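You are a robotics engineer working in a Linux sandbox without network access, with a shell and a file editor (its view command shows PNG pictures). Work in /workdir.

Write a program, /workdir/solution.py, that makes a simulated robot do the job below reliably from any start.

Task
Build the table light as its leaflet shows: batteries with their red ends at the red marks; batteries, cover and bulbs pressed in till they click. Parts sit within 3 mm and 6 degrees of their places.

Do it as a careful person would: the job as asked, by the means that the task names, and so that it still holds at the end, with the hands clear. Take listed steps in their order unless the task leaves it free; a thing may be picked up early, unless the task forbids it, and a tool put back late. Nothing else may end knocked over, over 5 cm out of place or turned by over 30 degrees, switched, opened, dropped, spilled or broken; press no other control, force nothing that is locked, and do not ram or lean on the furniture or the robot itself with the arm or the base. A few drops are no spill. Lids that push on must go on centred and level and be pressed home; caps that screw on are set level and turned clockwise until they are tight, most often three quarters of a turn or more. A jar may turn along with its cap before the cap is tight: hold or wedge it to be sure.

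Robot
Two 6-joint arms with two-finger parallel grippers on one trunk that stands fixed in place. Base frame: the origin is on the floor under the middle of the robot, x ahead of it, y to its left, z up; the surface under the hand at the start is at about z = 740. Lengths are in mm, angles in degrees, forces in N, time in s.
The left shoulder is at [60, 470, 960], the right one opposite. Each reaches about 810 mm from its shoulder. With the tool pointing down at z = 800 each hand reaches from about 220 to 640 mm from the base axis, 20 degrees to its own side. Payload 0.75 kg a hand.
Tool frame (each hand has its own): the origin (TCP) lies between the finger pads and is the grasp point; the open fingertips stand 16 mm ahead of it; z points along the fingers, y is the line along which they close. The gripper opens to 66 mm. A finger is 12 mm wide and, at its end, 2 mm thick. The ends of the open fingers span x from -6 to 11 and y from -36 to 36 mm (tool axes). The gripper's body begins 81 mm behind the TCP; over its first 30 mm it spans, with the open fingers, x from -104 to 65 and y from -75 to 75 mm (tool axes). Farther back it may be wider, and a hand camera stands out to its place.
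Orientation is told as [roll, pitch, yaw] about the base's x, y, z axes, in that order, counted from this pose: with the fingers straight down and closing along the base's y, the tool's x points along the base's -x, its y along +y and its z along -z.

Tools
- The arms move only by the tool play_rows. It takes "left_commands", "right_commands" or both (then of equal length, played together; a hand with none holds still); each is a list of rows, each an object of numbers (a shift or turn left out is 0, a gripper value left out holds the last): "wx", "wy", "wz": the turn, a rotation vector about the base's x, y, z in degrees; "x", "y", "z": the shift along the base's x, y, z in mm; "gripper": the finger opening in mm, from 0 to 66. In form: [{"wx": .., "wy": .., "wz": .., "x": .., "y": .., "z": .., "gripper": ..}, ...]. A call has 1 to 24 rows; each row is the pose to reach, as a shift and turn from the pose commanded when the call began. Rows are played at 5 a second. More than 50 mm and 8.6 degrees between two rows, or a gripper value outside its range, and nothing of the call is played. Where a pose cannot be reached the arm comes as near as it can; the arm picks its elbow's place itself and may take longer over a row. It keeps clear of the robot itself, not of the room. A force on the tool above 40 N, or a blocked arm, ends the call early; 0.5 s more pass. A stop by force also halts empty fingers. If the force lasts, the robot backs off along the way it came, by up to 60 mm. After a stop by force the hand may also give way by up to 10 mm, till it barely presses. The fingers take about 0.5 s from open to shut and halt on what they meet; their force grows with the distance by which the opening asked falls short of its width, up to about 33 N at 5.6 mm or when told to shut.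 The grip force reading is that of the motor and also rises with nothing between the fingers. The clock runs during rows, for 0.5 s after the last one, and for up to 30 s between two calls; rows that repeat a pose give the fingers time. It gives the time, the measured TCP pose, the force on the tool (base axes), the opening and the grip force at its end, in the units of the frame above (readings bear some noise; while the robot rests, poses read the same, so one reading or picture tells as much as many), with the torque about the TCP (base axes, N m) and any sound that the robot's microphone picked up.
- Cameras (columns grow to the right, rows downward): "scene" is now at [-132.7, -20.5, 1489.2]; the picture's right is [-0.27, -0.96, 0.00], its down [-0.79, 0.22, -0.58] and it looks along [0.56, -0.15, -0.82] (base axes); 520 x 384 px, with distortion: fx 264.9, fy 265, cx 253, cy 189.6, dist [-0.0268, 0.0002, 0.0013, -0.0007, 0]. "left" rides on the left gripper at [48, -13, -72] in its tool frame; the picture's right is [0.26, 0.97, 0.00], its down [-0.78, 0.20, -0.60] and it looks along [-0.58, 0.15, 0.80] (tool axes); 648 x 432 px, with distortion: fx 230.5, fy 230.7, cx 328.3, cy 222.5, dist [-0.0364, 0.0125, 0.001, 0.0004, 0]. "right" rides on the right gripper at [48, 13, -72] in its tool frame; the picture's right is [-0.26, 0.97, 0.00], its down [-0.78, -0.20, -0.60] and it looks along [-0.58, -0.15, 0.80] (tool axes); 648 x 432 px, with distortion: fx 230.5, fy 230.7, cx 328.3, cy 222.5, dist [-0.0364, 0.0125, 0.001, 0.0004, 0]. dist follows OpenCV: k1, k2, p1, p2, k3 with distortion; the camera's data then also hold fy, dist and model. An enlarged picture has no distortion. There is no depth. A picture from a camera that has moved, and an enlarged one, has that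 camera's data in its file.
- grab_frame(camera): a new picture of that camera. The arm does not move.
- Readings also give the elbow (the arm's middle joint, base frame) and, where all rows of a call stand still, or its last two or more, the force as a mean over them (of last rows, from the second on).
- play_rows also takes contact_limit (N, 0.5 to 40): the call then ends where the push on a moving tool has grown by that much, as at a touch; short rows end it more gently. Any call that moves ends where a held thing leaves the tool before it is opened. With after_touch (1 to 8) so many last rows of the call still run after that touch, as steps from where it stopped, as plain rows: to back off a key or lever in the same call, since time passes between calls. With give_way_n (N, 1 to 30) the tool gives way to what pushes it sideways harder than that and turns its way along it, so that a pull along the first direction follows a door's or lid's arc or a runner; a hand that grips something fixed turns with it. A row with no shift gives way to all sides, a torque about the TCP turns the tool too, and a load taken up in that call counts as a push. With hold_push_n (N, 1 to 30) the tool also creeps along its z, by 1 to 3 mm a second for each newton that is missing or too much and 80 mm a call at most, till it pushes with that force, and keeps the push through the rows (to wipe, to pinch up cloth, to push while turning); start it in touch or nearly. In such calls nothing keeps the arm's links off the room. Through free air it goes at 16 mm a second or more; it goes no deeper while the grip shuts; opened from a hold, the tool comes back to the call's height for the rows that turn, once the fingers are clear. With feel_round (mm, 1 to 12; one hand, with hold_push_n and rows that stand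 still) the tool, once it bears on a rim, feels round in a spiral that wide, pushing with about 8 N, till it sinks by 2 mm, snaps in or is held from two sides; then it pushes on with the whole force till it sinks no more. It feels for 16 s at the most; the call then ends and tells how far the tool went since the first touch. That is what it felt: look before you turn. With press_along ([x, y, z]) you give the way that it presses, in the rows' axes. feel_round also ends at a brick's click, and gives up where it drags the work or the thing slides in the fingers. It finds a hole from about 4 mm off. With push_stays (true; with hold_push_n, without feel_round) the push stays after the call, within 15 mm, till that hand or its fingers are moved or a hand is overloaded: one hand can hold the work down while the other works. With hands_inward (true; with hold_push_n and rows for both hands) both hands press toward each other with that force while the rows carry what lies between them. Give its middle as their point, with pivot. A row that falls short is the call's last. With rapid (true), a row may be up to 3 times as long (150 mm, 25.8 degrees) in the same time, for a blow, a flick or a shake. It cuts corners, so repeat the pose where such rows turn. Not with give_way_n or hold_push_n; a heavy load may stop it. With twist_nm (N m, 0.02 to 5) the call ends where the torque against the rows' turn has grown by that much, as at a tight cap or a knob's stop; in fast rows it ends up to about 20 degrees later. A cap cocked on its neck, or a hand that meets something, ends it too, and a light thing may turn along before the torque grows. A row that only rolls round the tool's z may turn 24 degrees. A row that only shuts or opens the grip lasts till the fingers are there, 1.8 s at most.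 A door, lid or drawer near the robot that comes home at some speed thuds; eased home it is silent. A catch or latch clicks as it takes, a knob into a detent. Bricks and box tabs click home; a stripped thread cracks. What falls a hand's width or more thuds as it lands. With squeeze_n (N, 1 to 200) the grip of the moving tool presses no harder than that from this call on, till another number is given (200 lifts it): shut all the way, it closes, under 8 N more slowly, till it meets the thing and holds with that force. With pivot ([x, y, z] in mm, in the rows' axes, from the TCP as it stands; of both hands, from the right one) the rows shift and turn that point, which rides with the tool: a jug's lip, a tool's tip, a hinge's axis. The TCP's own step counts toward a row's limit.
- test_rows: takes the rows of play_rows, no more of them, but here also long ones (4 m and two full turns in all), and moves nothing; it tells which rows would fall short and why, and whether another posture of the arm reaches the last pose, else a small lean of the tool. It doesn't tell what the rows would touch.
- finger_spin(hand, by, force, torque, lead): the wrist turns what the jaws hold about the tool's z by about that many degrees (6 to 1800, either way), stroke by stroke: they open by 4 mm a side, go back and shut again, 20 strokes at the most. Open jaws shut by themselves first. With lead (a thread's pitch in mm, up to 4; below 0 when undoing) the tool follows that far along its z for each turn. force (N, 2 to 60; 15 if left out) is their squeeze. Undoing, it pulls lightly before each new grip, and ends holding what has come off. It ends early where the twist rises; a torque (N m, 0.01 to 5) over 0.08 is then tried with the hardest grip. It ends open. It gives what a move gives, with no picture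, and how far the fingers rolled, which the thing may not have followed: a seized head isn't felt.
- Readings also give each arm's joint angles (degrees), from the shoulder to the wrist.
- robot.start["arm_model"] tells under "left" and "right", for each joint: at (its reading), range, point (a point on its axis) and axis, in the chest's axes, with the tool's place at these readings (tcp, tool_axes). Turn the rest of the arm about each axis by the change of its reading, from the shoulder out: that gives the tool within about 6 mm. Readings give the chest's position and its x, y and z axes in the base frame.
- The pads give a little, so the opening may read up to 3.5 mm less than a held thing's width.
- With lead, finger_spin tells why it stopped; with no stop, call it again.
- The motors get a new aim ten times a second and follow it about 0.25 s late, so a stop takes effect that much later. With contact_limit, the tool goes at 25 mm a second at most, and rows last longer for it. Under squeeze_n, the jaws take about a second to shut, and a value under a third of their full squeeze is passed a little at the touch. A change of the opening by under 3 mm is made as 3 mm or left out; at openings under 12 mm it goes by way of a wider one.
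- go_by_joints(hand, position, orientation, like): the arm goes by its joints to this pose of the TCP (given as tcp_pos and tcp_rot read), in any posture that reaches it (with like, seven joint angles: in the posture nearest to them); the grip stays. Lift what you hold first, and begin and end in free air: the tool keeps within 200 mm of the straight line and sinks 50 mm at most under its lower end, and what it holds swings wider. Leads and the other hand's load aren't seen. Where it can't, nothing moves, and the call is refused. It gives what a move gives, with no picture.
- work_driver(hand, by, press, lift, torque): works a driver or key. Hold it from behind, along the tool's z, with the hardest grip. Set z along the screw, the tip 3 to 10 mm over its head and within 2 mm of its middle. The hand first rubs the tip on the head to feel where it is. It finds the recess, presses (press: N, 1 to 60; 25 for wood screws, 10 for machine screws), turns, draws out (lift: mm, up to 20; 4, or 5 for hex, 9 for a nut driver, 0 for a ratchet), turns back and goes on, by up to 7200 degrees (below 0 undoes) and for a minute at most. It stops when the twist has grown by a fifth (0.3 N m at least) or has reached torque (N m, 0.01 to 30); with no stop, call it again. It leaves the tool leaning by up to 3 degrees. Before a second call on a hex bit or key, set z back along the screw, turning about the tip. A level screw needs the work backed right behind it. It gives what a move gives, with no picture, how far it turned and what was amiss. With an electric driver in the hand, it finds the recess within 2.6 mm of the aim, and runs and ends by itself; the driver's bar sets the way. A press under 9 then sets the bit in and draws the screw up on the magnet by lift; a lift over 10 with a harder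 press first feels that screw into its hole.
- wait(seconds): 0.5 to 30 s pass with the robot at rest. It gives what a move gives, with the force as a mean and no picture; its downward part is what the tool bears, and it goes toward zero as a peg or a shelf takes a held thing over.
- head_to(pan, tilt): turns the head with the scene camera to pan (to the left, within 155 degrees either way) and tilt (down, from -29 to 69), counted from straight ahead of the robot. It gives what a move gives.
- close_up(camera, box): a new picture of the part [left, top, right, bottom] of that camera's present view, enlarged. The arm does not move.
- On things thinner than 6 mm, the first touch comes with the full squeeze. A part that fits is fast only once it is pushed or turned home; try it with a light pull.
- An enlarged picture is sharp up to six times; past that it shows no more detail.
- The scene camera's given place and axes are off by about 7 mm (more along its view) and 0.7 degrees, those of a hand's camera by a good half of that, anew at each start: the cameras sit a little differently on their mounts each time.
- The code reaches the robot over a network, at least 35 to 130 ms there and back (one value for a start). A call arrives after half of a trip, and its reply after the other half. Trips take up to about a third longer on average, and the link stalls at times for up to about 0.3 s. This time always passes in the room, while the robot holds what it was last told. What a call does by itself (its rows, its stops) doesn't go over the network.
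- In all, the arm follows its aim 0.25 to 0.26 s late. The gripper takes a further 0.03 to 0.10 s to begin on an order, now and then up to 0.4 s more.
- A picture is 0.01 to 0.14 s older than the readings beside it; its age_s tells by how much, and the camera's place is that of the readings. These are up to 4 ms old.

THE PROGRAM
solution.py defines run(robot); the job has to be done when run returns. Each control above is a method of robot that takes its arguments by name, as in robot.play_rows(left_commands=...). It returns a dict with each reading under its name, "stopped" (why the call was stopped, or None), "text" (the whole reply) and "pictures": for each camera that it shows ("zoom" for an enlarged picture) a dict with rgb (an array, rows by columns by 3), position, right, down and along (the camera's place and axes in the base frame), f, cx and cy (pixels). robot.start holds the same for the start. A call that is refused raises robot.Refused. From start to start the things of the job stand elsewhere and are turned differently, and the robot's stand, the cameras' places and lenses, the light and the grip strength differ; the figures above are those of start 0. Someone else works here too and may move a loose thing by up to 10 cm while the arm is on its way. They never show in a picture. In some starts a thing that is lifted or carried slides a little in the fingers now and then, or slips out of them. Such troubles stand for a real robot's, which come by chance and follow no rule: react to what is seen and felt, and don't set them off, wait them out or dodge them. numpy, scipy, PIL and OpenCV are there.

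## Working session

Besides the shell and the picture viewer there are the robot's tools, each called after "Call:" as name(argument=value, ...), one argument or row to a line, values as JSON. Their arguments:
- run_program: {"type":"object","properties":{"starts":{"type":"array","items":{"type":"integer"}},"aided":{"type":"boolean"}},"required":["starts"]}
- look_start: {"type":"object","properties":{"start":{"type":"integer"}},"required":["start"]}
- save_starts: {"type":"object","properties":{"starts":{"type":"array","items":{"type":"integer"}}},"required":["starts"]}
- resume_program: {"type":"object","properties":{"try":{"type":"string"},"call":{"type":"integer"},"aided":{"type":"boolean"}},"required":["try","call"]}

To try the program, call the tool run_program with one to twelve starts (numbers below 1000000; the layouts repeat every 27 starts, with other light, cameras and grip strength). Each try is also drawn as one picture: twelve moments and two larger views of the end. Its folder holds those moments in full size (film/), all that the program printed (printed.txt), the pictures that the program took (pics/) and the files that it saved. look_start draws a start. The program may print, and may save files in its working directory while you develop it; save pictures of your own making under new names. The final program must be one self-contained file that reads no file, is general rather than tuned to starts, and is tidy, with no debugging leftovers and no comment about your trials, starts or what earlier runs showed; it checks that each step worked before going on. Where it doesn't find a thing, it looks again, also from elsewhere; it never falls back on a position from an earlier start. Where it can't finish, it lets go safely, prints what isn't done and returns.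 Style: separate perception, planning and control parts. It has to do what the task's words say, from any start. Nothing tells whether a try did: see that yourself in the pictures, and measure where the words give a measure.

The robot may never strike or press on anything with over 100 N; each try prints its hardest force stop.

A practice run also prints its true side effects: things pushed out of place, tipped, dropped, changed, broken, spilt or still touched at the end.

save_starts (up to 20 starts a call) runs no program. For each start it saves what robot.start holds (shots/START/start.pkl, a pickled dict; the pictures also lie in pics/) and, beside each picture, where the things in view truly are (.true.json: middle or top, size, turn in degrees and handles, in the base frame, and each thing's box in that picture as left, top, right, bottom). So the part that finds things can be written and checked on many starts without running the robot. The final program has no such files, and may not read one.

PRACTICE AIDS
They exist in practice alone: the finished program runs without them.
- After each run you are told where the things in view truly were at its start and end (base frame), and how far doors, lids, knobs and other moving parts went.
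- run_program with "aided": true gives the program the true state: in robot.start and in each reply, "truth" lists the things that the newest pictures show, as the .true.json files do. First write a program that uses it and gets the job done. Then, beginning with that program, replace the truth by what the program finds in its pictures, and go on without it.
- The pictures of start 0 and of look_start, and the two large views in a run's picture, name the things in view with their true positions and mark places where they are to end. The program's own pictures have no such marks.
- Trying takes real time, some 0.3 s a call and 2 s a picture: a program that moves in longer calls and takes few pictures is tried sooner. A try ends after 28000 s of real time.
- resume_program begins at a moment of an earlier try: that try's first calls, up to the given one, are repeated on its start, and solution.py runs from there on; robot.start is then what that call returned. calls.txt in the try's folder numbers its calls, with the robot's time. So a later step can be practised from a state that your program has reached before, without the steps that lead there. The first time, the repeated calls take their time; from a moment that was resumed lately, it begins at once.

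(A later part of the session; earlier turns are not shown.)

```bash
cd /workdir && cat src/i_find.py src/i_gauge.py src/i_world.py
```

```text
# ======================================================================================
# Perception, part 5: finding the things
# ======================================================================================

ROW_SLOPE = 0.2  # how the row of lights sinks toward the right in the leaflet's drawing
FOUND_AGAIN, SURE, TRUSTED, LIKELY = 2.0, 0.65, 0.47, 0.28  # grades of a part's credit
ON_TABLE = spread(15, 15, 10, 1.0, 1.0, 4)


class Blob:
    """A patch of a picture, laid out on the level plane at height z."""

    def __init__(self, view, outline, z):
        flat = view.at_height(outline, z)[:, :2].astype(np.float32)
        (x, y), sides, turn = cv2.minAreaRect(flat)
        self.centre, self.area = np.array([x, y, z]), cv2.contourArea(flat)
        self.length, self.width = max(sides), min(sides)
        self.yaw = turn if sides[0] >= sides[1] else turn + 90
        self.outline, self.pixel = outline, outline.mean(axis=0)


def blobs(view, mask, z):
    outlines, family = cv2.findContours(mask.astype(np.uint8), cv2.RETR_CCOMP, cv2.CHAIN_APPROX_NONE)
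    found = [Blob(view, outline[:, 0].astype(float), z) for i, outline in enumerate(outlines)
             if len(outline) > 10 and family[0, i, 3] < 0]
    return [blob for blob in found if on_bench(blob.centre)]


def on_bench(point):
    return 150 < point[0] < 800 and abs(point[1]) < 720


def tidy_mask(mask, close, erase):
    """The mask with gaps of so many pixels closed, and then specks of so many erased."""
    mask = mask.astype(np.uint8)
    for operation, size in ((cv2.MORPH_CLOSE, close), (cv2.MORPH_OPEN, erase)):
        size = 2 * int(size / 2) + 1
        mask = cv2.morphologyEx(mask, operation, cv2.getStructuringElement(cv2.MORPH_ELLIPSE, (size, size)))
    return mask


def best_fit(view, name, shape, poses, radius, keep=3, lean=np.eye(4)):
    """The thing on the table that fits the view best, from a number of rough poses, with its fit."""
    thing = Thing(name, shape, np.eye(4))
    slid = sorted((slide_pose(view, thing, T @ lean, (), radius, 4.0) for T in poses), key=lambda s: -s[0])
    fits = []
    for _, T in slid[:keep]:
        thing.T = flat_pose(*view.at_height(view.project(T[:3, 3]), TABLE_Z)[:2], flat_place(T)[2]) @ lean
        fits.append(track(thing, [view], (), ON_TABLE))
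    fit = max(fits, key=lambda fit: fit.share * min(fit.count, 100), default=None)
    if fit is None or fit.share < 0.55:
        return None, None
    thing.T = flat_pose(*flat_place(fit.T)) @ lean
    return thing, fit


def find_base(view, shape):
    """The base, from the black battery holder on it."""
    grey = view.blurred().max(axis=2)
    bench = [(x, y, TABLE_Z) for x in range(320, 600, 20) for y in range(-300, 300, 20)]
    level = np.median(sample(grey, view.project(bench)[None]))
    holders = [blob for share in (0.3, 0.42)
               for blob in blobs(view, tidy_mask(grey < share * level, 7, 5), TABLE_Z + 37)
               if 85 < blob.length < 150 and blob.width < 50]
    poses = [flat_pose(*blob.centre[:2], blob.yaw + turn) @ pose(p=(0, -HOLDER_Y, 0))
             for blob in holders for turn in (0, 180)]
    return best_fit(view, "base", shape, poses, 16)


def refind_base(view, shape, T):
    """The fit of the base near the pose T where it was, else anywhere; None if it does not show."""
    x, y, yaw = flat_place(T)
    searches = [lambda: best_fit(view, "base", shape, [flat_pose(x, y, yaw + turn) for turn in (0, -7, 7)], 30, 2),
                lambda: find_base(view, shape),
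                lambda: best_fit(view, "base", shape, [flat_pose(x + dx, y + dy, yaw + turn) for dx in (-50, 50)
                                                       for dy in (-50, 50) for turn in (-18, -9, 0, 9, 18)], 70)]
    fits = []
    for search in searches:
        fits += filter(None, search()[1:])
        if any(fit.share > 0.7 for fit in fits):
            break
    return max(fits, key=lambda fit: fit.share, default=None)


def find_mat(view, name, shape, ys):
    poses = [flat_pose(x, y, 0) for x in range(370, 620, 60) for y in ys]
    return best_fit(view, name, shape, poses, 45, keep=4)


def find_leaflet(view):
    poses = [flat_pose(x, y, yaw) for x in range(600, 830, 70) for y in range(-300, 260, 60) for yaw in (-5, 5)]
    return best_fit(view, "leaflet", LEAFLET, poses, 50, keep=4, lean=LEAFLET_LEAN)


def read_leaflet(view, leaflet):
    """The shades' colours and the stems' lengths along the base's x, from the leaflet's picture of
    the finished light; None if that does not show."""
    across, up = np.meshgrid(np.arange(0, -105, -0.5), np.arange(10, 135, 0.5))
    points = apply(leaflet.T, np.stack([0 * up, across, up], axis=-1).reshape(-1, 3))
    paper = points[::97]
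    painting = Painting(view, paper, np.full(paper.shape, 0.9), [leaflet])
    likely, found = PAINT_TABLE[painting.codes_at(points)].reshape(*up.shape, -1), []
    for colour in SHADES:
        count, _, sizes, middles = cv2.connectedComponentsWithStats(
            tidy_mask(likely[..., PAINT[colour]] > 0.5, 5, 9))
        if count < 2:
            return None
        found.append((*middles[1 + sizes[1:, cv2.CC_STAT_AREA].argmax()] / 2, colour))
    along, height, colours = zip(*sorted(found))
    if np.abs(np.diff(along) / np.mean(np.diff(along)) - 1).max() > 0.35:
        return None
    ranks = np.argsort(np.argsort(np.array(height) + ROW_SLOPE * np.array(along)))
    return colours, [KIT_STEMS[rank] for rank in ranks]


def find_fingers(views, said_mount):
    """The fit of a hand's open fingers, in its tool frame with the camera where it is said to be."""
    own = [View(view.rgb, view.f, view.centre, said_mount) for view in views]
    jaws = Thing("jaws", JAWS, np.eye(4))
    J = lever(said_mount[:3, 3], jaws.centre) @ block_diag(said_mount[:3, :3], said_mount[:3, :3])
    doubt = J @ spread(3.5, 3.5, 6, 0.4, 0.4, 0.4) @ J.T
    starts = [slide_pose(view, jaws, pose(p=depth * said_mount[:3, 2]), (), 10, 0.8)
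              for view in own for depth in range(-15, 16, 3)]
    starts.sort(key=lambda start: -start[0])
    return max((align(jaws, own, (), doubt, 2.0, start) for _, start in starts[:5]), key=lambda fit: fit.share)


def on_axis(origin, axis):
    """A pose at the origin whose z is the axis."""
    return pose(rot(turn_between(UP, axis)), origin)


def directions(count):
    """So many directions, spread evenly; the first is straight up."""
    z, turn = np.linspace(1, -1, count), 2.39996 * np.arange(count)
    return np.c_[np.sqrt(1 - z * z) * np.cos(turn), np.sqrt(1 - z * z) * np.sin(turn), z]


def heap(blob):
    """A stand-in for an unknown thing, as wide as its patch and narrowing upward."""
    half, height = np.array([blob.length, blob.width]) / 2, min(0.45 * blob.width, 80)
    steps = [((-k * half[0], k * half[0]), (-k * half[1], k * half[1]), (0, h * height))
             for k, h in ((0.8, 0.35), (0.6, 1.0))]
    return Thing("clutter", Blocks([], plain=steps), flat_pose(*blob.centre[:2], blob.yaw), berth=-6.0)


class Kind:
    """A kind of turned part: a stencil for each of its sizes; the patches that give one away, as
    (paint, least and most area, distance from the part's top); the tilts at which it comes to
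    rest; and the likeness that it usually has."""

    def __init__(self, name, shapes, paints, clues, rests, usual, hollow=0.0):
        self.name, self.clues, self.rests, self.usual = name, clues, np.array(rests, float), usual
        self.stencils = [Stencil(shape, paints, hollow) for shape in shapes]

    def rested(self, axes):
        """The axes, tipped to the nearest tilt at which the part rests."""
        tilt = np.radians(self.rests[np.abs(angle_between(axes, UP)[:, None] - self.rests).argmin(axis=1)])
        return np.c_[unit(axes[:, :2]) * np.sin(tilt)[:, None], np.cos(tilt)]


KINDS = {kind.name: kind for kind in [
    Kind("battery", [BATTERY], ["blue", "red"], [("red", 50, 330, 7), ("blue", 120, 800, 32)], [90], 0.85),
    Kind("bulb", [BULB], [None, "collar", "glass"], [("collar", 25, 220, 26), ("glass", 90, 420, 12)],
         [0, 86], 0.75),
    Kind("stem", STEMS.values(), ["yellow"] * 3 + ["black"] * 2,
         [("black", 150, 1200, 9), ("yellow", 300, 2400, 35)], [0, 84], 0.65),
    *[Kind(colour + " shade", [shape], [colour], [(colour, 400, 3200, 20)], [0, 90], 0.8, hollow=17.0)
      for colour, shape in SHADES.items()]]}


def refit(part, views, others, doubt):
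    """The best fit of a part's edges, begun where it is believed to be or with it at rest there."""
    axis = KINDS[part.name].rested(part.T[None, :3, 2])[0]
    at_rest = twist_pose(np.r_[0, 0, 0, turn_between(part.T[:3, 2], axis)], part.centre) @ part.T
    return max((align(part, views, others, doubt, 4.0, start) for start in (at_rest, part.T)),
               key=lambda fit: fit.share)


class Search:
    """Looks for loose parts in a set of views."""

    def __init__(self, bench, views):
        self.bench, self.chance = bench, np.random.default_rng(0)
        scenery = (bench.tray, bench.base, bench.leaflet)
        self.paintings = [Painting(view, *bench.swatches(), scenery) for view in views]
        for painting in self.paintings:
            painting.blank(bench.base, bench.base.shape.solids[1:])
            for part in bench.parts:
                painting.blank(part)

    def find(self, kind, wanted):
        """Adds up to so many parts of the kind to the bench, and gives them."""
        found, doubtful = [], []
        for view, pixel, below_top in self._clues(kind):
            if len(found) == wanted:
                break
            part = self._best_at(kind, view, pixel, below_top)
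            if part is not None and self._is_new(part):
                (found if part.credit > SURE else doubtful).append(part)
                if part.credit > SURE:
                    self._keep(part)
        for part in sorted(doubtful, key=lambda part: -part.credit):
            if len(found) < wanted and part.credit > LIKELY and self._is_new(part):
                found.append(self._keep(part))
        self.rejected = [part for part in doubtful if self._is_new(part)]  #D
        return found

    def find_cover(self):
        views, fits = [painting.view for painting in self.paintings], []
        for painting in self.paintings:
            for blob in blobs(painting.view, tidy_mask(painting.share("black", "collar") > 0.5, 7, 7), TABLE_Z + 20):
                if 95 < blob.length < 170 and 22 < blob.width < 70 and not any(fit.share > 0.75 for fit in fits):
                    cover = Thing("cover", COVER, flat_pose(*blob.centre[:2], blob.yaw, self.bench.floor(blob.centre)))
                    fits.append(align(cover, views, self.bench.sight_blockers(), spread(8, 8, 4, 3, 3, 6), 9.0))
        fit = max(fits, key=lambda fit: fit.share * min(fit.count, 100), default=None)
        if fit is None or fit.share < 0.5:
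            return []
        return [self._keep(Thing("cover", COVER, fit.T))]

    def find_clutter(self):
        """Adds a heap for each big thing on the bench that the first view shows and the kit lacks."""
        painting, bench = self.paintings[0], self.bench
        foreign = painting.share("mat", "black", "red", "green", "purple", "blue") > 0.5
        foreign = foreign.astype(np.uint8)
        for thing in (bench.tray, bench.mat):
            outline = painting.view.project(apply(thing.T, thing.shape.solids[0].corners * [1.02, 1.03, 1]))
            cv2.fillConvexPoly(foreign, cv2.convexHull(outline.astype(np.int32)), 0)
        x, y = bench.tray.centre[:2]
        zone = [(x + dx, side, TABLE_Z) for dx in (-150, 230) for side in (bench.mat.centre[1], y + 410)]
        cv2.fillConvexPoly(foreign, cv2.convexHull(
            painting.view.project(apply(bench.leaflet.T, bench.leaflet.corners)).astype(np.int32)), 0)
        foreign &= cv2.fillConvexPoly(0 * foreign, cv2.convexHull(painting.view.project(zone).astype(np.int32)), 1)
        for blob in blobs(painting.view, tidy_mask(foreign, 9, 21), TABLE_Z + 15):
            if blob.area > 3800:
                bench.clutter.append(heap(blob))

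    def _is_new(self, part):
        """Whether the part takes room that no known thing takes."""
        axis = apply(part.T, np.linspace(0.2, 0.8, 5)[:, None] * part.shape.length * UP)
        return self.bench.holds(part.centre) and all(other.distance(axis).min() > 2 for other in self.bench.parts)

    def _keep(self, part):
        for painting in self.paintings:
            painting.blank(part)
        self.bench.parts.append(part)
        return part

    def _clues(self, kind):
        for paint, least, most, below_top in kind.clues:
            for painting in self.paintings:
                view = painting.view
                for blob in blobs(view, tidy_mask(painting.share(paint) > 0.5, 5, 3), TABLE_Z + 20):
                    area = cv2.contourArea(blob.outline.astype(np.float32)) / view.scale(blob.centre) ** 2
                    u, v = blob.outline.astype(int).T
                    if least < area < most and np.mean(painting.codes[v, u] == UNSEEN) < 0.6:
                        yield view, blob.pixel, below_top

    def _afloat(self, shape, tops, axes):
        """How far the part would be above what is under it, and above the table."""
        z, r = np.array([spot for profile, _ in shape.pieces for spot in profile], float).T
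        spots = tops[:, None] + (z[:, None] - shape.length) * axes[:, None]
        lowest = spots[..., 2] - r * np.sqrt(np.maximum(1 - axes[:, 2:] ** 2, 0))
        floor = np.minimum(self.bench.floor(spots), np.where(axes[:, 2:] > 0.9, TABLE_Z + MAT_TOP, np.inf))
        return (lowest - floor).min(axis=1), lowest.min(axis=1) - TABLE_Z

    def _score(self, kind, stencil, paintings, tops, axes):
        """The likeness, lowered where the part would lean, float or lie within the table or a rack."""
        over_floor, over_table = self._afloat(stencil.shape, tops, axes)
        amiss = np.clip(over_floor - 2, 0, 20) / 40 + np.maximum(-over_table - 2, 0) / 15
        amiss += np.clip(-over_floor - 8, 0, 12) / 15
        amiss += 0.07 * np.minimum(angle_between(axes, kind.rested(axes)) / 6, 1)
        return stencil.likeness(paintings, tops - stencil.shape.length * axes, axes) / (1 + amiss)

    def _best_at(self, kind, view, pixel, below_top):
        """The part of that kind that best explains a patch at the pixel, with the credit that its
        colours and its edges give it."""
        heights = np.arange(TABLE_Z + 5, TABLE_Z + 45 + kind.stencils[-1].shape.length - below_top, 6)
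        anchors = np.array([view.at_height(pixel, z) for z in heights])
        paintings = [painting for painting in self.paintings if painting.view.shows(anchors).any()]
        ways = directions(110)[:55 + 55 * ("shade" not in kind.name)]
        axes = np.repeat(ways, len(anchors), axis=0)
        tops = np.tile(anchors, (len(ways), 1)) + below_top * axes
        score = kind.stencils[0].likeness(paintings, tops - kind.stencils[0].shape.length * axes, axes)
        best = (score - 0.0005 * tops[:, 2]).argmax()
        if score[best] < 0.25:
            return None
        climbs = [self._climb(kind, stencil, paintings, tops[best], axes[best]) for stencil in kind.stencils]
        parts, least = [], max(0.3, 0.9 * max(score for score, _ in climbs))
        for score, part in climbs:
            views = [painting.view for painting in paintings if painting.view.shows(part.centre).any()]
            if score > least and views:
                fit = refit(part, views, self.bench.sight_blockers(), spread(3, 3, 3, 7, 7, 7))
                part.T, part.credit = fit.T, min(score / kind.usual, 1) ** 1.5 * fit.share
                part.dbg=(round(score/kind.usual,2),round(fit.share,2))  #D
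                parts.append(part)
        return max(parts, key=lambda part: part.credit, default=None)

    def _climb(self, kind, stencil, paintings, top, axis):
        """Betters a pose by trying others round it; half of them are put at rest."""
        length = stencil.shape.length
        for size in (5.0, 4.0, 3.0, 2.0, 1.3, 0.8):
            steps = size * np.vstack([np.zeros(6), self.chance.normal(size=(119, 6)) * 0.7])
            axes = unit(length * axis + steps[:, :3] - 1.5 * steps[:, 3:])
            tops = top + steps[:, :3]
            rested = kind.rested(axes[60:])
            tops[60:] += min(length, 40) / 2 * (rested - axes[60:])
            axes[60:] = rested
            tops[90:, 2] -= self._afloat(stencil.shape, tops[90:], axes[90:])[0]
            score = self._score(kind, stencil, paintings, tops, axes)
            top, axis = tops[score.argmax()], axes[score.argmax()]
        return score.max(), Thing(kind.name, stencil.shape, on_axis(top - length * axis, axis))


# ======================================================================================
# Perception, part 6: measuring a known thing from close by
# ======================================================================================

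GRIP_PLAY = spread(2.5, 0.5, 2.5, 3, 9, 2)  # how a part may sit between the pads, in the tool's axes


def likeness_of(part, view, bench):
    """How well a part's colours show in the view where it is believed to be; 1 is usual."""
    if part.name not in KINDS:
        return 1.0
    kind = KINDS[part.name]
    stencil = next(stencil for stencil in kind.stencils if stencil.shape is part.shape)
    painting = Painting(view, *bench.swatches(), (bench.tray, bench.base, bench.leaflet))
    for other in bench.parts:
        if other is not part and view.depth(other.centre) < view.depth(part.centre):
            painting.blank(other)
    return stencil.likeness([painting], part.T[None, :3, 3], part.T[None, :3, 2])[0] / kind.usual


def gauge_loose(part, view, bench):
    """Sets a loose part's pose by a close view, and tells whether it is there."""
    others, before = bench.sight_blockers(but=part), part.T
    fit = track(part, [view], others, spread(4, 4, 2, 6, 6, 6))
    part.T = fit.T
    if part.name in KINDS:
        fit = refit(part, [view], others, spread(2, 2, 1.5, 5, 5, 5))
        part.T = fit.T
    likeness = likeness_of(part, view, bench)
    note('loose', view, [part], others, share=fit.share, n=fit.count, like=likeness)  #D
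    shown = fit.share > 0.45 and likeness * fit.share > 0.3 or fit.count > 70 and fit.share > 0.6
    if fit.count > 15 and (shown or part.credit >= FOUND_AGAIN and fit.share > 0.35):
        return True
    part.T = before
    return False


def gauge_held(part, view, tool, others, play=GRIP_PLAY):
    """The fit of a part that is believed to sit between the pads of the tool."""
    pads = apply(tool, (PAD_X, 0, 10))
    J = lever(pads, part.centre) @ block_diag(tool[:3, :3], tool[:3, :3])
    doubt, best = J @ play @ J.T, None
    for swing in (0, -14, 14, -30, 30):
        start = twist_pose(np.r_[0, 0, 0, swing * tool[:3, 1]], pads) @ part.T
        for reach in (3.0, 7.0):
            fit = align(part, [view], others, doubt, reach, start)
            best = fit if best is None or fit.share > best.share + 0.03 else best
            if best.share > 0.78:
                return best
    return best


def gauge_guide(guide, view, others):
    """The fit of the thing that a part is to go on or into."""
    sway = 1.5 if guide.name == "stem" else 0.6
    doubt = spread(4, 4, 2.5, sway, sway, 2)
    fits = [align(guide, [view], others, 1.5 * doubt, 1.5, rough.T)
            for rough in (align(guide, [view], others, doubt, 4.0), track(guide, [view], others, doubt))]
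    return max(fits, key=lambda fit: fit.share * min(fit.count, 40))


def gauge_seated(part, view, bench):
    """The fit of a part that may be in its seat, in a view in which the base has been found."""
    return align(part, [view], bench.sight_blockers(but=part), spread(1.5, 1.5, 1.5, 1, 1, 1), 3.0)


def like(shape, T, near):
    """Of the poses in which a part looks as it does at T, the one closest to near."""
    if isinstance(shape, Turned):
        return pose(rot(turn_between(near[:3, 2], T[:3, 2])) @ near[:3, :3], T[:3, 3])
    return T if T[:3, 0] @ near[:3, 0] > 0 else T @ pose(about(2, 180.0))


# ======================================================================================
# The bench as it is known
# ======================================================================================

class Seat:
    """A part's place on the base. Coming down, the part meets its guide at entry mm above it and
    may meet other things from clear mm on; it sits on the base, or on the part in another seat.
    Seats of a higher rank are tried first."""

    def __init__(self, name, shape, T, entry, clear=None, clicks=False, on=None, tolerance=0.45, rank=0):
        self.name, self.shape, self.T, self.clicks, self.on, self.rank = name, shape, T, clicks, on, rank
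        self.entry, self.clear, self.tolerance = entry, clear or entry, tolerance
        self.part, self.mute = None, False  # what is in it, and whether that failed to click


def building_steps(colours, lengths):
    """The leaflet's steps in their order, each a list of seats."""
    batteries = [Seat("battery", BATTERY, on_axis(bay - (BATTERY_WITH_NUB / 2, 0, 0), (1, 0, 0)), 9.0, clicks=True)
                 for bay in BAYS]
    cover = Seat("cover", COVER, pose(p=(0, HOLDER_Y, BOARD_TOP)), 12.0, clear=17.0, clicks=True)
    stems = [Seat("stem", STEMS[length], pose(p=hole - PEG * UP), PEG) for hole, length in zip(HOLES, lengths)]
    tops = [shifted(stem.T, stem.shape.length * UP) for stem in stems]
    bulbs = [Seat("bulb", BULB, shifted(top, -PIN * UP), PIN, clicks=True, on=stem, rank=stem.shape.length)
             for top, stem in zip(tops, stems)]
    shades = [Seat(colour + " shade", SHADES[colour], shifted(top, (1 - DISH_BELOW_TOP) * UP), 6.0,
                   clear=DISH_BELOW_TOP + BULB.length - PIN, on=stem, tolerance=0.9)
              for colour, top, stem in zip(colours, tops, stems)]
    return [batteries, [cover], stems, bulbs, shades]


class Bench:
    """What is known to be where."""

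    def __init__(self, base, tray, mat, leaflet):
        self.base, self.tray, self.mat, self.leaflet = base, tray, mat, leaflet
        self.parts, self.clutter, self.seats = [], [], []

    @property
    def loose(self):
        return [part for part in self.parts if all(seat.part is not part for seat in self.seats)]

    @property
    def riders(self):
        return [part for part in self.parts if part not in self.loose]

    def free_seats(self, part):
        return [seat for seat in self.seats if seat.part is None and seat.shape is part.shape]

    def seats_for(self, part):
        """The free seats in which the part is to be tried next."""
        turns = {seat: (part.refusals[seat.rank], -seat.rank) for seat in self.free_seats(part)}
        return [seat for seat in turns if turns[seat] == min(turns.values())]

    def has_choice(self, part, seat):
        """Whether a seat of another rank is free in which the part has not been tried."""
        return any(other.rank != seat.rank and not part.refusals[other.rank] for other in self.free_seats(part))

    def move_base(self, T):
        self.base.T = flat_pose(*flat_place(T))
        for seat in self.seats:
            if seat.part:
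                seat.part.T = self.base.T @ seat.T

    def seat(self, part, seat):
        seat.part, part.T = part, self.base.T @ seat.T
        if seat.name == "cover":
            self.base.shape = COVERED_BASE
            self.parts = self.loose

    def forget(self, part):
        self.parts = [other for other in self.parts if other is not part]
        for seat in self.seats:
            if seat.part is part:
                seat.part = None

    def settle(self, part, eye=None):
        """Sets a part that is seen just over or under what it rests on onto that. Where it was seen
        from an eye, half of the gap is blamed on the range; gives the rest."""
        corners = apply(part.T, part.corners)
        over = (corners[:, 2] - self.floor(corners)).min()
        over = over / 2 if abs(over) < 5 else 0.0
        sight = UP if eye is None else unit(eye - part.centre)
        part.T = shifted(part.T, -over * (UP + sight / max(sight[2], 0.6)))
        return over

    def missing(self):
        """How many parts of each kind are needed and not known."""
        names = [seat.name for seat in self.seats if seat.part is None]
        loose = [part.name for part in self.loose]
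        return {name: names.count(name) - loose.count(name) for name in names
                if names.count(name) > loose.count(name)}

    def holds(self, point):
        """Whether a part could have got to that point."""
        return self.mat.centre[1] - 260 < point[1] < self.tray.centre[1] + 320 and on_bench(point)

    def sight_blockers(self, but=None):
        return [thing for thing in (self.base, self.tray, *self.parts) if thing is not but]

    def obstacles(self, but=None):
        return [TABLE, TRUNK, self.mat, self.leaflet, *self.clutter, *self.sight_blockers(but)]

    def floor(self, points):
        """The height of the table, or of the mat, rack or base on it, at each point."""
        height = np.zeros(points.shape[:-1])
        for thing in (self.mat, self.tray, self.base):
            local = apply(inv(thing.T), points)[..., :2]
            for xs, ys, zs in thing.shape.bounds:
                over = np.all((local > (xs[0], ys[0])) & (local < (xs[1], ys[1])), axis=-1)
                height = np.maximum(height, over * zs[1])
        return TABLE_Z + height

    def swatches(self):
        """Points all over the bench, and the colours that they have when they are bare."""
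        lo, hi = self.mat.centre - 170, self.tray.centre + 170
        points = np.array([(x, y, 0.0) for x in np.arange(lo[0], hi[0], 12) for y in np.arange(lo[1], hi[1], 12)])
        points[:, 2] = self.floor(points)
        known = {0: PAINTS["wood"][0], MAT_TOP: PAINTS["mat"][0], BOARD_TOP: PAINTS["walnut"][0]}
        colours = np.array([known.get(z - TABLE_Z, (1.05, 0.87, 0.62)) for z in points[:, 2]])
        return points, colours
```

```bash
cd /workdir && cat src/c_things.py src/d_arm.py exp/dog.py tools/sub.py
```

```text
# ======================================================================================
# The kit, as measured on the things themselves (mm, each in its own frame)
# ======================================================================================

TABLE_Z = 740.0
MAT_TOP = 8.0
MAT_TINT = (-0.9, -0.1, 1.0)
WOOD_TINT = (0.9, 0.1, -1.0)

BOARD_TOP = 30.0
HOLES = [np.array([50.0 * i, 28.0, BOARD_TOP]) for i in range(-2, 3)]
HOLDER_Y = -27.0
BAYS = [np.array([x, HOLDER_Y, 39.4]) for x in (-28.45, 28.45)]
BATTERY_WITH_NUB = 50.2
RED_MARKS = [np.array([x, HOLDER_Y, 42.0]) for x in (-1.5, 55.4)]
PEG = 18.0
PIN = 8.0
KIT_STEMS = (60.0, 60.0, 80.0, 80.0, 100.0)
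DISH_BELOW_TOP = 15.0
RACK_HOLES = [np.array([x, y, 27.0]) for x, y in
              ((-115, -72), (-115, 0), (-115, 72), (-50, -36), (-50, 36))]
SMALL_RACK_HOLES = [np.array([30.0, 44.0 * i, 17.0]) for i in range(-2, 3)]


def base_shape(covered):
    boxes = [((-125, 125), (-55, 55), (0, BOARD_TOP), ANY, 6, False)]
    marks = [circle_edges(hole, 9.2, BRASS, 24) for hole in HOLES]
    marks += [circle_edges(hole - 0.1 * UP, 6.3, DARK, 24) for hole in HOLES]
    if covered:
        bounds = COVER.bounds[0] + [[0], [HOLDER_Y], [BOARD_TOP]]
        return Blocks(boxes + [(*bounds, DARK, 2.5, True)], marks)
    across = (HOLDER_Y - 10.65, HOLDER_Y + 10.65)
    cheeks = [(xs, across, (32.4, 38.9)) for xs in ((-56, -41.8), (-15.3, 15.3), (41.8, 56))]
    walls = [(xs, across, (32.4, 41.5)) for xs in ((-56.85, -53.9), (-3, 3), (53.9, 56.85))]
    boxes += [((-60, 60), (HOLDER_Y - 11, HOLDER_Y + 11), (BOARD_TOP, 32.4), DARK, 2.5, True)]
    boxes += [(*bounds, DARK, 2.5, False) for bounds in cheeks + walls]
    marks += [outline_edges((x - 1.5, x + 1.5), (y - 7.1, y + 7.1), z, TINT["red"], 2)
              for x, y, z in RED_MARKS]
    return Blocks(boxes, marks)


def tray_shape():
    """The mat that carries the two racks and the battery cradles."""
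    boxes = [((-170, 170), (-125, 125), (0, MAT_TOP), MAT_TINT, 8, False),
             ((-140, -25), (-105, 105), (MAT_TOP, 27), WOOD_TINT, 6, True),
             ((15, 45), (-105, 105), (MAT_TOP, 17), WOOD_TINT, 6, True)]
    marks = [circle_edges(hole, 6.6, DARK, 16) for hole in RACK_HOLES]
    marks += [circle_edges(hole, 3.6, DARK, 14) for hole in SMALL_RACK_HOLES]
    cradles = [((88, 112), (y - 2.5, y + 2.5), (MAT_TOP, 19)) for y in (-66, -34, 34, 66)]
    return Blocks(boxes, marks, cradles)


def stem_shape(length):
    top = length
    return Turned([([(0, 4.3), (1.8, 5.8), (PEG, 5.8)], BRASS),
                   ([(PEG, 7.4), (top - 18, 7.4)], BRASS),
                   ([(top - 18, 19.5), (top - 15, 19.5)], ANY),
                   ([(top - 15, 15.4), (top - 10.9, 15.4), (top - 8.1, 13.2)], DARK),
                   ([(top - 8.1, 7.0), (top, 7.0)], DARK)],
                  [(top - 0.1, 3.8, DARK, (1, 0))], step=1.8)


def shade_shape(colour):
    return Turned([([(0, 18.75), (40, 18.75)], TINT[colour])], [(39.9, 15.9, DARK, (1, 0))], step=2.2,
                  solids=[Tube(40, 18.75, 15.9)])


COVER = Blocks([((-63.5, 63.5), (-14.5, 14.5), (0, 21.2), DARK, 2.0, True)])
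BASE = base_shape(covered=False)
COVERED_BASE = base_shape(covered=True)
TRAY = tray_shape()
MAT = Blocks([((-170, 170), (-125, 125), (0, MAT_TOP), MAT_TINT, 8, False)])
LEAFLET = Blocks([((0, 3), (-210, 210), (0, 297), MAT_TINT, 10, True)])
LEAFLET_LEAN = pose(rot((0, 30, 0)))
STEMS = {length: stem_shape(length) for length in sorted(set(KIT_STEMS))}
SHADES = {colour: shade_shape(colour) for colour in TINT}
BULB = Turned([([(0, 1.9), (1.5, 3.0), (PIN, 3.0)], ANY),
               ([(PIN, 6.35), (17.2, 6.35)], DARK),
               ([(17.2, 6.0), (21.1, 7.52), (28.1, 7.52), (34, 5.55), (37.9, 2.55), (39.1, 0.4)], ANY)],
              step=1.0)
BATTERY = Turned([([(0, 7.0), (35.55, 7.0)], TINT["blue"]), ([(35.55, 7.0), (48.75, 7.0)], TINT["red"])],
                 [(35.55, 7.0, (0.8, 0.0, -0.8), (0, -1))], step=1.2)


# ======================================================================================
# The arms and grippers: geometry (six joint angles q, in degrees)
# ======================================================================================

SIDE = {"left": -1.0, "right": 1.0}
SHOULDER = {hand: np.array([60.0, -470.0 * side, 960.0]) for hand, side in SIDE.items()}
UPPER_ARM = np.array([59.55, 0.0, 300.0])
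FOREARM = 300.0
WRIST_TO_TCP = 199.7
TOOL_DOWN = np.diag([-1.0, 1.0, -1.0])
FINGERTIP = 16.0
FULL_OPENING = 66.0

# The wrist is kept bent one way, so that no path crosses its singularity.
JOINT_LOW = np.array([-120.0, -95.0, 22.0, -168.0, 14.0, -168.0])
JOINT_HIGH = np.array([120.0, 70.5, 165.0, 168.0, 120.0, 168.0])
PARKED = np.array([-50.0, -25.0, 110.0, 0.0, 95.0, 0.0])
READY = np.array([20.0, -15.0, 88.0, 0.0, 95.0, 0.0])


def about(axis, angles):
    """Rotation matrices about x, y or z (0, 1, 2) for an array of angles."""
    angles = np.radians(np.asarray(angles, float))
    i, j = (axis + 1) % 3, (axis + 2) % 3
    R = np.zeros(angles.shape + (3, 3))
    R[..., axis, axis] = 1
    R[..., i, i] = R[..., j, j] = np.cos(angles)
    R[..., j, i] = np.sin(angles)
    R[..., i, j] = -R[..., j, i]
    return R


def links(hand, q):
    """The elbow, the wrist, the six joint axes and the tool's pose."""
    side, q = SIDE[hand], np.moveaxis(np.asarray(q, float), -1, 0)
    waist = about(2, side * q[0])
    elbow = SHOULDER[hand] + waist @ about(1, q[1]) @ UPPER_ARM
    forearm = waist @ about(1, q[1] + q[2]) @ about(2, side * q[3])
    wrist = elbow + FOREARM * forearm[..., 2]
    tool = forearm @ about(1, q[4]) @ about(2, side * q[5])
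    axes = [side * waist[..., 2], waist[..., 1], waist[..., 1],
            side * forearm[..., 2], forearm[..., 1], side * tool[..., 2]]
    return elbow, wrist, axes, pose(tool, wrist + WRIST_TO_TCP * tool[..., 2])


def forward(hand, q):
    return links(hand, q)[3]


def jacobian(hand, q, point):
    """The twist (mm, degrees) of a point that rides on the tool, for a degree of each joint."""
    elbow, wrist, axes, _ = links(hand, q)
    pivots = np.array([SHOULDER[hand], SHOULDER[hand], elbow, wrist, wrist, wrist])
    return np.c_[np.radians(np.cross(axes, point - pivots)), axes].T


def inverse(hand, T):
    """The joint angles for tool poses; a pose beyond reach gives a straight elbow."""
    side, R = SIDE[hand], T[..., :3, :3]
    x, y, z = np.moveaxis(T[..., :3, 3] - WRIST_TO_TCP * R[..., 2] - SHOULDER[hand], -1, 0)
    upper, crank = np.linalg.norm(UPPER_ARM), np.arctan2(UPPER_ARM[0], UPPER_ARM[2])
    span = np.sqrt(x * x + y * y + z * z)
    bend = np.arccos(np.clip((span ** 2 - upper ** 2 - FOREARM ** 2) / (2 * upper * FOREARM), -1, 1))
    lift = np.arctan2(FOREARM * np.sin(bend), upper + FOREARM * np.cos(bend))
    waist, shoulder, elbow = np.degrees(
        [np.arctan2(y, x), np.arctan2(np.hypot(x, y), z) - lift - crank, bend + crank])
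    M = np.swapaxes(about(2, waist) @ about(1, shoulder + elbow), -1, -2) @ R
    roll, pitch, spin = np.degrees([np.arctan2(M[..., 1, 2], M[..., 0, 2]),
                                    np.arccos(np.clip(M[..., 2, 2], -1, 1)),
                                    np.arctan2(M[..., 2, 1], -M[..., 2, 0])])
    return np.stack([side * waist, shoulder, elbow, side * roll, pitch, side * spin], axis=-1)


def joint_room(q):
    """How many degrees the posture is from its nearest limit; below 0 it cannot be taken."""
    return np.minimum(q - JOINT_LOW, JOINT_HIGH - q).min(axis=-1)


def sharpened(hand, q, T):
    """The joint angles near q that give the tool pose T, which is read more finely than they."""
    near = forward(hand, q)
    J = jacobian(hand, q, near[:3, 3])
    return q + np.linalg.solve(J.T @ J + 0.3 * np.eye(6), J.T @ twist_between(near, T))


def read_posture(reply, hand):
    R = Rotation.from_euler("xyz", reply[hand + "_tcp_rot"], degrees=True).as_matrix() @ TOOL_DOWN
    q = np.delete(np.array(reply[hand + "_joint angles"], float), 2)
    return sharpened(hand, q, pose(R, reply[hand + "_tcp_pos"]))


# A finger's cross sections: z, half its width about PAD_X, and its inner and outer face beyond
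# the opening.
PAD_X = 3.5
FINGER = [(16, 5.0, 0.0, 2.3), (4, 9.2, 0.0, 7.6), (-30, 21.5, 3.7, 23.5), (-48, 28.5, 5.2, 28.5),
          (-71, 20.5, 7.0, 28.5)]
HAND_BOXES = [((-25, 18), (-76, 76), (-98, -71)), ((-44, 26), (-22, 22), (-215, -97)),
              ((-120, -42), (-24, 24), (-142, -96)), ((15, 64), (-36, 36), (-100, -68))]


def finger_solid(sections, swell=0.0):
    """The finger on the +y side of a shut gripper, between some of its cross sections."""
    return Solid([(PAD_X + x * (half + swell), y, z + swell) for z, half, inner, outer in sections
                  for x in (-1, 1) for y in (inner - swell, outer + swell)])


FINGER_SKIN = np.vstack([finger_solid(FINGER[:2]).skin(3.5), finger_solid(FINGER[1:]).skin(10)])
HAND_CORNERS = np.vstack([Solid.box(*box).corners for box in HAND_BOXES])
HAND_SKIN = np.vstack([Solid.box(*box).skin(16) for box in HAND_BOXES])


def jaws_shape():
    """The outline of the open fingers' ends, as the hand's camera sees it."""
    outer = [(14.6, 15.15, -14), (10.47, 6.8, 6), (8.41, 2.56, 16)]
    inner = [(8.41, 0, 16), (-1.31, 0, 16), (-4.89, 0.98, 6), (-11.97, 2.94, -14)]
    marks = []
    for side in (-1, 1):
        for line, outward in ((outer, (1, side, 0.3)), (inner, (-0.5, -side, 0.5))):
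            line = (np.array(line) + [0, FULL_OPENING / 2, 0]) * [1, side, 1]
            marks += [line_edges(a, b, unit(outward), DARK, 0.8) for a, b in zip(line, line[1:])]
    return Blocks([], marks, [((3, 4), (0, 1), (8, 9))])


JAWS = jaws_shape()


def gripper_skin(opening):
    """Points all over a gripper, in its tool frame, at one opening or at each of many."""
    finger = FINGER_SKIN + np.multiply.outer(opening, [[0, 0.5, 0]])
    hand = np.broadcast_to(HAND_SKIN, np.shape(opening) + HAND_SKIN.shape)
    return np.concatenate([finger, finger * [1, -1, 1], hand], axis=-2)


def finger_blinds(mount, opening):
    """The fingers, a little swollen, as bodies in the frame of the hand's camera."""
    finger = finger_solid(FINGER, swell=1.2).corners + [0, opening / 2, 0]
    return [Solid(apply(inv(mount), finger * [1, side, 1])) for side in (-1, 1)]


import os,pickle,io,time as _time
_N=dict(n=0,calls=0,t=0.)
np.set_printoptions(precision=2,suppress=True,linewidth=250)
def _fmt(v):
    if isinstance(v,np.ndarray): return '['+' '.join(f'{x:.1f}'.replace('.0','') if abs(x)>20 else f'{x:.1f}' for x in v.ravel())+']'
    return f'{v:.2f}' if isinstance(v,(float,np.floating)) else str(v)
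def _pack(o):
    f=io.BytesIO(); names={id(v):k for k,v in globals().items() if isinstance(v,(type,Thing,Blocks,Turned)) and getattr(v,'__module__',__name__)==Thing.__module__}
    names.update({id(v):f'STEMS[{k}]' for k,v in STEMS.items()}); names.update({id(v):f'SHADES["{k}"]' for k,v in SHADES.items()})
    class P(pickle.Pickler):
        def persistent_id(s,x):
            if isinstance(x,_Rec): return '_N["robot"]'
            return names.get(id(x))
        def reducer_override(s,x):
            if type(x) is View: return View,(x.rgb,x.f,x.centre,x.T,x.blinds,x.source)
            return NotImplemented
    P(f).dump(o); return f.getvalue()
def _unpack(fn):
    class U(pickle.Unpickler):
        def persistent_load(s,k): return eval(k,globals())
    return U(open(fn,'rb')).load()
def note(tag,view=None,things=(),others=(),**d):
    _N['n']+=1; n=_N['n']
    if tag=='TROUBLE' and 'no click here' not in d['why']:
        _N['bad']=_N.get('bad',0)+1
        if _N['bad']>MAXBAD: open('log.txt','a').write(f"GIVE UP {d}\n"); raise KeyboardInterrupt('too many troubles')
    if tag[0]=='~':
        with open('dbg/data.pkl','ab') as f: pickle.dump((n,tag,d),f)
        return
    with open('log.txt','a') as f: print(f"{n} c{_N['calls']} {_N['t']:.0f}s {tag} "+' '.join(f'{k}={_fmt(v)}' for k,v in d.items() if not isinstance(v,str) or v),file=f)
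    if view is not None: open(f'dbg/{n:04d}_{tag}.pkl','wb').write(_pack(dict(view=view,things=list(things),others=list(others),d=d)))
def checkpoint(b): open(f"dbg/state_{_N['calls']}.pkl",'wb').write(_pack(b))
class _Rec:
    def __init__(s,r): s._r=r; s.start=r.start; s.Refused=r.Refused
    def __getattr__(s,k):
        f=getattr(s._r,k)
        def g(**a):
            r=f(**a); _N['calls']+=1; _N['t']=r.get('time',_N['t'])
            if k!='close_up':
                with open('dbg/calls.pkl','ab') as h: pickle.dump((_N['calls'],k,a,{x:y for x,y in r.items() if x not in('pictures','truth')}),h)
            if r.get('stopped'): note('STOP',why=r['stopped'],text=r['text'])
            return r
        return g
_run=run
def run(robot):
    import signal,threading,sys; os.makedirs('dbg',exist_ok=True)
    def boom(*a): raise TimeoutError('watchdog')
    try: signal.signal(signal.SIGALRM,boom); signal.alarm(LIMIT)
    except Exception as e: print('no alarm',e)
    def die(): print('watchdog kill'); sys.stdout.flush(); os._exit(3)
    t=threading.Timer(LIMIT+30,die); t.daemon=True; t.start(); _N['robot']=robot=_Rec(robot)
    try:
        if RESUME:
            b=_unpack(RESUME); _N['calls']=int(RESUME.split('_')[-1][:-4]); resume(b)
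        else: _run(robot)
    except KeyboardInterrupt as e: print(e)
    finally: t.cancel(); signal.alarm(0)
def resume(b):
    if not hasattr(b,'bench'):
        b.bench=b.scout.bench; b.planner.base_weighed=None
        for a in b.crew.arms: a.misses=[]; a.astray=False
        for s in b.bench.seats: s.tolerance=.9 if 'shade' in s.name else .45
    for t in [*b.bench.parts,b.bench.base]:
        t.__dict__.setdefault('refusals',Counter())
    for s in b.bench.seats: s.rank=s.on.shape.length if s.name=='bulb' else 0
    for s in b.bench.seats: s.__dict__.setdefault('mute',False)
    try: b.build()
    except Trouble as t: print('Stopped',t)
    b.finish()
def sub(p,*pairs):
    p='/workdir/'+p; s=open(p).read()
    for a,b in pairs:
        assert s.count(a)>=1,(p,a)
        s=s.replace(a,b)
    open(p,'w').write(s)
```

```bash
cd /workdir && grep -n "UPSET\|TROUBLE" runs/030_start44/log.txt | head -20; ls runs | tail -14; cat tools/lg.sh; cat src/a_geom.py
```

```text
248:500 c427 608s TROUBLE why=stem: it does not go in
316:621 c524 742s TROUBLE why=bulb: no click here, so it is tried elsewhere
347:675 c565 800s TROUBLE why=bulb: no click here, so it is tried elsewhere
361:698 c581 818s TROUBLE why=bulb: no click here, so it is tried elsewhere
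417:806 c672 962s TROUBLE why=bulb: no click here, so it is tried elsewhere
454:874 c727 1032s TROUBLE why=bulb: no click here, so it is tried elsewhere
457:879 c730 1040s TROUBLE why=stem: not found where it was
471:901 c756 1071s TROUBLE why=bulb: it slipped out of the fingers
537:1057 c896 1291s TROUBLE why=UPSET no way is found to bring a stem to its place
598:1202 c1019 1505s TROUBLE why=UPSET no way is found to bring a stem to its place
661:1349 c1142 1719s TROUBLE why=UPSET no way is found to bring a stem to its place
028_start4
029_start14
030_start22
030_start23
030_start24
030_start26
030_start27
030_start29
030_start31
030_start40
030_start41
030_start43
030_start44
030_start45
#!/bin/bash
# lg.sh RUN_START from to [extra excluded tags]
grep -vE " (${4:-held|guide|close|tour|fingers|loose}) " /workdir/runs/${1/_/_start}/log.txt | awk -v a=$2 -v b=$3 '$1>=a && $1<=b' | sed -E 's/ q=\[.*//; s/ click=0//' | cut -c1-${C:-150}
from collections import Counter
from contextlib import suppress

import cv2
import numpy as np
from scipy.linalg import block_diag
from scipy.optimize import linear_sum_assignment
from scipy.spatial import ConvexHull, cKDTree
from scipy.spatial.transform import Rotation

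UP = np.array([0.0, 0.0, 1.0])


def unit(v):
    v = np.asarray(v, float)
    return v / np.maximum(np.linalg.norm(v, axis=-1, keepdims=True), 1e-12)


def rot(vec):
    """Rotation matrix of a rotation vector in degrees."""
    return cv2.Rodrigues(np.radians(np.asarray(vec, float)))[0]


def rotvec(R):
    return np.degrees(Rotation.from_matrix(R).as_rotvec())


def pose(R=np.eye(3), p=(0, 0, 0)):
    R, p = np.asarray(R, float), np.asarray(p, float)
    T = np.zeros(np.broadcast_shapes(R.shape[:-2], p.shape[:-1]) + (4, 4))
    T[..., :3, :3], T[..., :3, 3], T[..., 3, 3] = R, p, 1
    return T


def inv(T):
    back = np.swapaxes(T[..., :3, :3], -1, -2)
    return pose(back, -(back @ T[..., :3, 3:])[..., 0])


def apply(T, points):
    """Points (n x 3, or one) moved by a pose, or by each of many poses."""
    points = np.asarray(points, float)
    shift = T[..., :3, 3] if points.ndim == 1 else T[..., None, :3, 3]
    return points @ np.swapaxes(T[..., :3, :3], -1, -2) + shift


def shifted(T, by):
    return pose(T[..., :3, :3], T[..., :3, 3] + by)


def twist_pose(twist, centre):
    """The rigid motion that shifts by twist[:3] (mm) and turns by twist[3:] (deg) about centre."""
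    R = rot(twist[3:])
    return pose(R, centre + twist[:3] - R @ centre)


def twist_between(A, B, centre=None):
    """The twist about centre (else A's origin) that takes pose A to pose B."""
    centre = A[:3, 3] if centre is None else centre
    motion = B @ inv(A)
    return np.r_[apply(motion, centre) - centre, rotvec(motion[:3, :3])]


def angle_between(a, b):
    return np.degrees(np.arccos(np.clip((unit(a) * unit(b)).sum(axis=-1), -1, 1)))


def turn_between(a, b):
    """The least turn, as a rotation vector, that takes direction a to direction b."""
    return unit(np.cross(a, b) + (1e-9, 2e-9, 0)) * angle_between(a, b)
```

```bash
cd /workdir && C=190 tools/lg.sh 030_44 780 905 'held|guide|tour|fingers|loose'
```

```text
780 c653 936s close k=3 off=[-0.8 0.3 -0.3]
781 c654 938s grip miss=[-0.3 0.2 -0.5 -0.2 0.6 0.2] width=13.60 f=[-2.5 0.9 2.5] ff=26.80
795 c664 951s close k=4 off=[0.5 0.0 0.5]
796 c664 951s lined miss=[0.5 0.0 10.5 0.4 -0.1 0.3] f=[0.6 -0.3 0.3]
798 c666 954s enter N=3.00 miss=[-0.1 0.2 2.3 0.2 -0.1 0.6] f=[-0.2 1.7 1.8]
799 c667 955s press N=5.44 miss=[0.4 -1.1 2.1 0.1 -0.3 0.1] f=[-0.9 3.0 7.2] w=13.60
800 c668 956s press N=12.24 miss=[0.2 -1.2 1.9 0.1 -0.5 0.1] f=[-2.0 2.2 16.2] w=13.60
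801 c669 958s press N=17.95 miss=[-0.5 -1.2 1.6 0.1 -0.5 0.2] f=[-1.3 4.9 21] w=13.60
805 c671 959s seated off=[-1.5 -0.5 0.1 -0.4 1.8 0.0] home=True f=[-1.1 3.2 0.7] slid=0.00
806 c672 962s TROUBLE why=bulb: no click here, so it is tried elsewhere
823 c686 981s close k=8 off=[0.0 0.5 2.1]
824 c686 981s lined miss=[0.0 0.5 12.1 0.8 -0.0 -0.4] f=[-0.2 0.1 -2.8]
826 c688 984s enter N=3.00 miss=[2.4 -3.1 8.8 -0.4 -0.4 -0.5] f=[-1.6 2.7 7.1]
827 c689 985s enter N=7.00 miss=[2.8 -3.5 8.3 -0.5 -0.1 -0.6] f=[-2.1 1.3 11.5]
828 c690 989s enter N=5.00 miss=[3.3 -3.9 8.4 -0.6 -0.2 -0.7] f=[0.7 0.7 8.9]
832 c692 991s seated off=[2.6 -5.1 9.4 -2.2 -0.1 -0.0] home=False f=[0.2 -0.9 -0.8] slid=0.00
840 c697 996s close k=1 off=[0.2 0.1 12.3]
841 c697 996s lined miss=[0.2 0.1 22.3 -1.0 -0.4 0.1] f=[-2.0 3.8 11.9]
843 c699 998s enter N=3.00 miss=[-1.3 -0.8 4.2 -0.9 -0.2 -0.2] f=[-0.4 -0.6 8.3]
844 c700 1000s press N=5.38 miss=[-2.0 -2.5 2.4 -1.1 -0.1 -0.2] f=[1.5 -3.5 14.5] w=13.60
845 c701 1001s press N=12.11 miss=[-2.5 -1.8 -0.2 -0.9 -0.4 -0.5] f=[-0.3 -1.8 17.5] w=13.90
846 c702 1002s press N=17.75 miss=[-0.3 1.2 -3.8 -0.3 -0.1 -0.2] f=[-0.1 1.4 24.3] w=13.60
850 c704 1004s seated off=[-0.2 4.4 0.6 4.0 0.5 0.0] home=True f=[-0.2 -0.4 0.1] slid=3.77
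853 c707 1007s topfrom d=[0.1 -1.5 -0.2]
860 c713 1014s close k=6 off=[-0.4 0.3 4.5]
861 c715 1017s top N=8.00 off=[0.7 -0.9 6.2 -0.0 -0.1 -0.0] f=[-0.5 -1.1 5.9] w=0.00
862 c716 1018s top N=20.00 off=[0.1 -0.5 5.8 0.0 -0.0 -0.2] f=[-1.3 0.7 17.1] w=0.00
863 c717 1020s top N=29.00 off=[0.1 -0.7 5.7 -0.0 -0.2 -0.3] f=[-2.5 0.3 24.8] w=0.00
868 c724 1029s close k=4 off=[0.3 -0.1 -0.5]
869 c725 1030s grip miss=[0.4 -0.4 -0.7 -1.3 -0.9 0.1] width=13.60 f=[0.4 0.5 3.0] ff=26.90
873 c727 1032s heard what=snap
874 c727 1032s TROUBLE why=bulb: no click here, so it is tried elsewhere
879 c730 1040s TROUBLE why=stem: not found where it was
880 c741 1046s base share=0.75 place=[394.8 8.5 167.2]
881 c741 1046s check name=stem share=0.12 n=142
889 c747 1057s heard what=pop
890 c748 1059s heard what=thud
895 c751 1062s close k=4 off=[-0.3 -0.2 0.6]
896 c751 1062s lined miss=[-0.3 -0.2 10.6 4.2 3.6 -1.4] f=[0.2 0.4 -3.7]
898 c753 1064s enter N=3.00 miss=[-0.4 0.8 11.0 4.2 3.8 -0.9] f=[0.9 -0.8 -0.5]
899 c754 1066s enter N=7.00 miss=[-0.9 1.4 10.3 4.3 3.8 -0.7] f=[0.0 1.3 1.0]
900 c755 1070s enter N=5.00 miss=[-3.3 0.4 10.0 4.3 4.0 -1.1] f=[0.3 1.4 -0.5]
901 c756 1071s TROUBLE why=bulb: it slipped out of the fingers
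902 c767 1075s base share=0.81 place=[394.4 8.4 167.2]
903 c767 1075s checkfree name=bulb share=0.48 n=110
```

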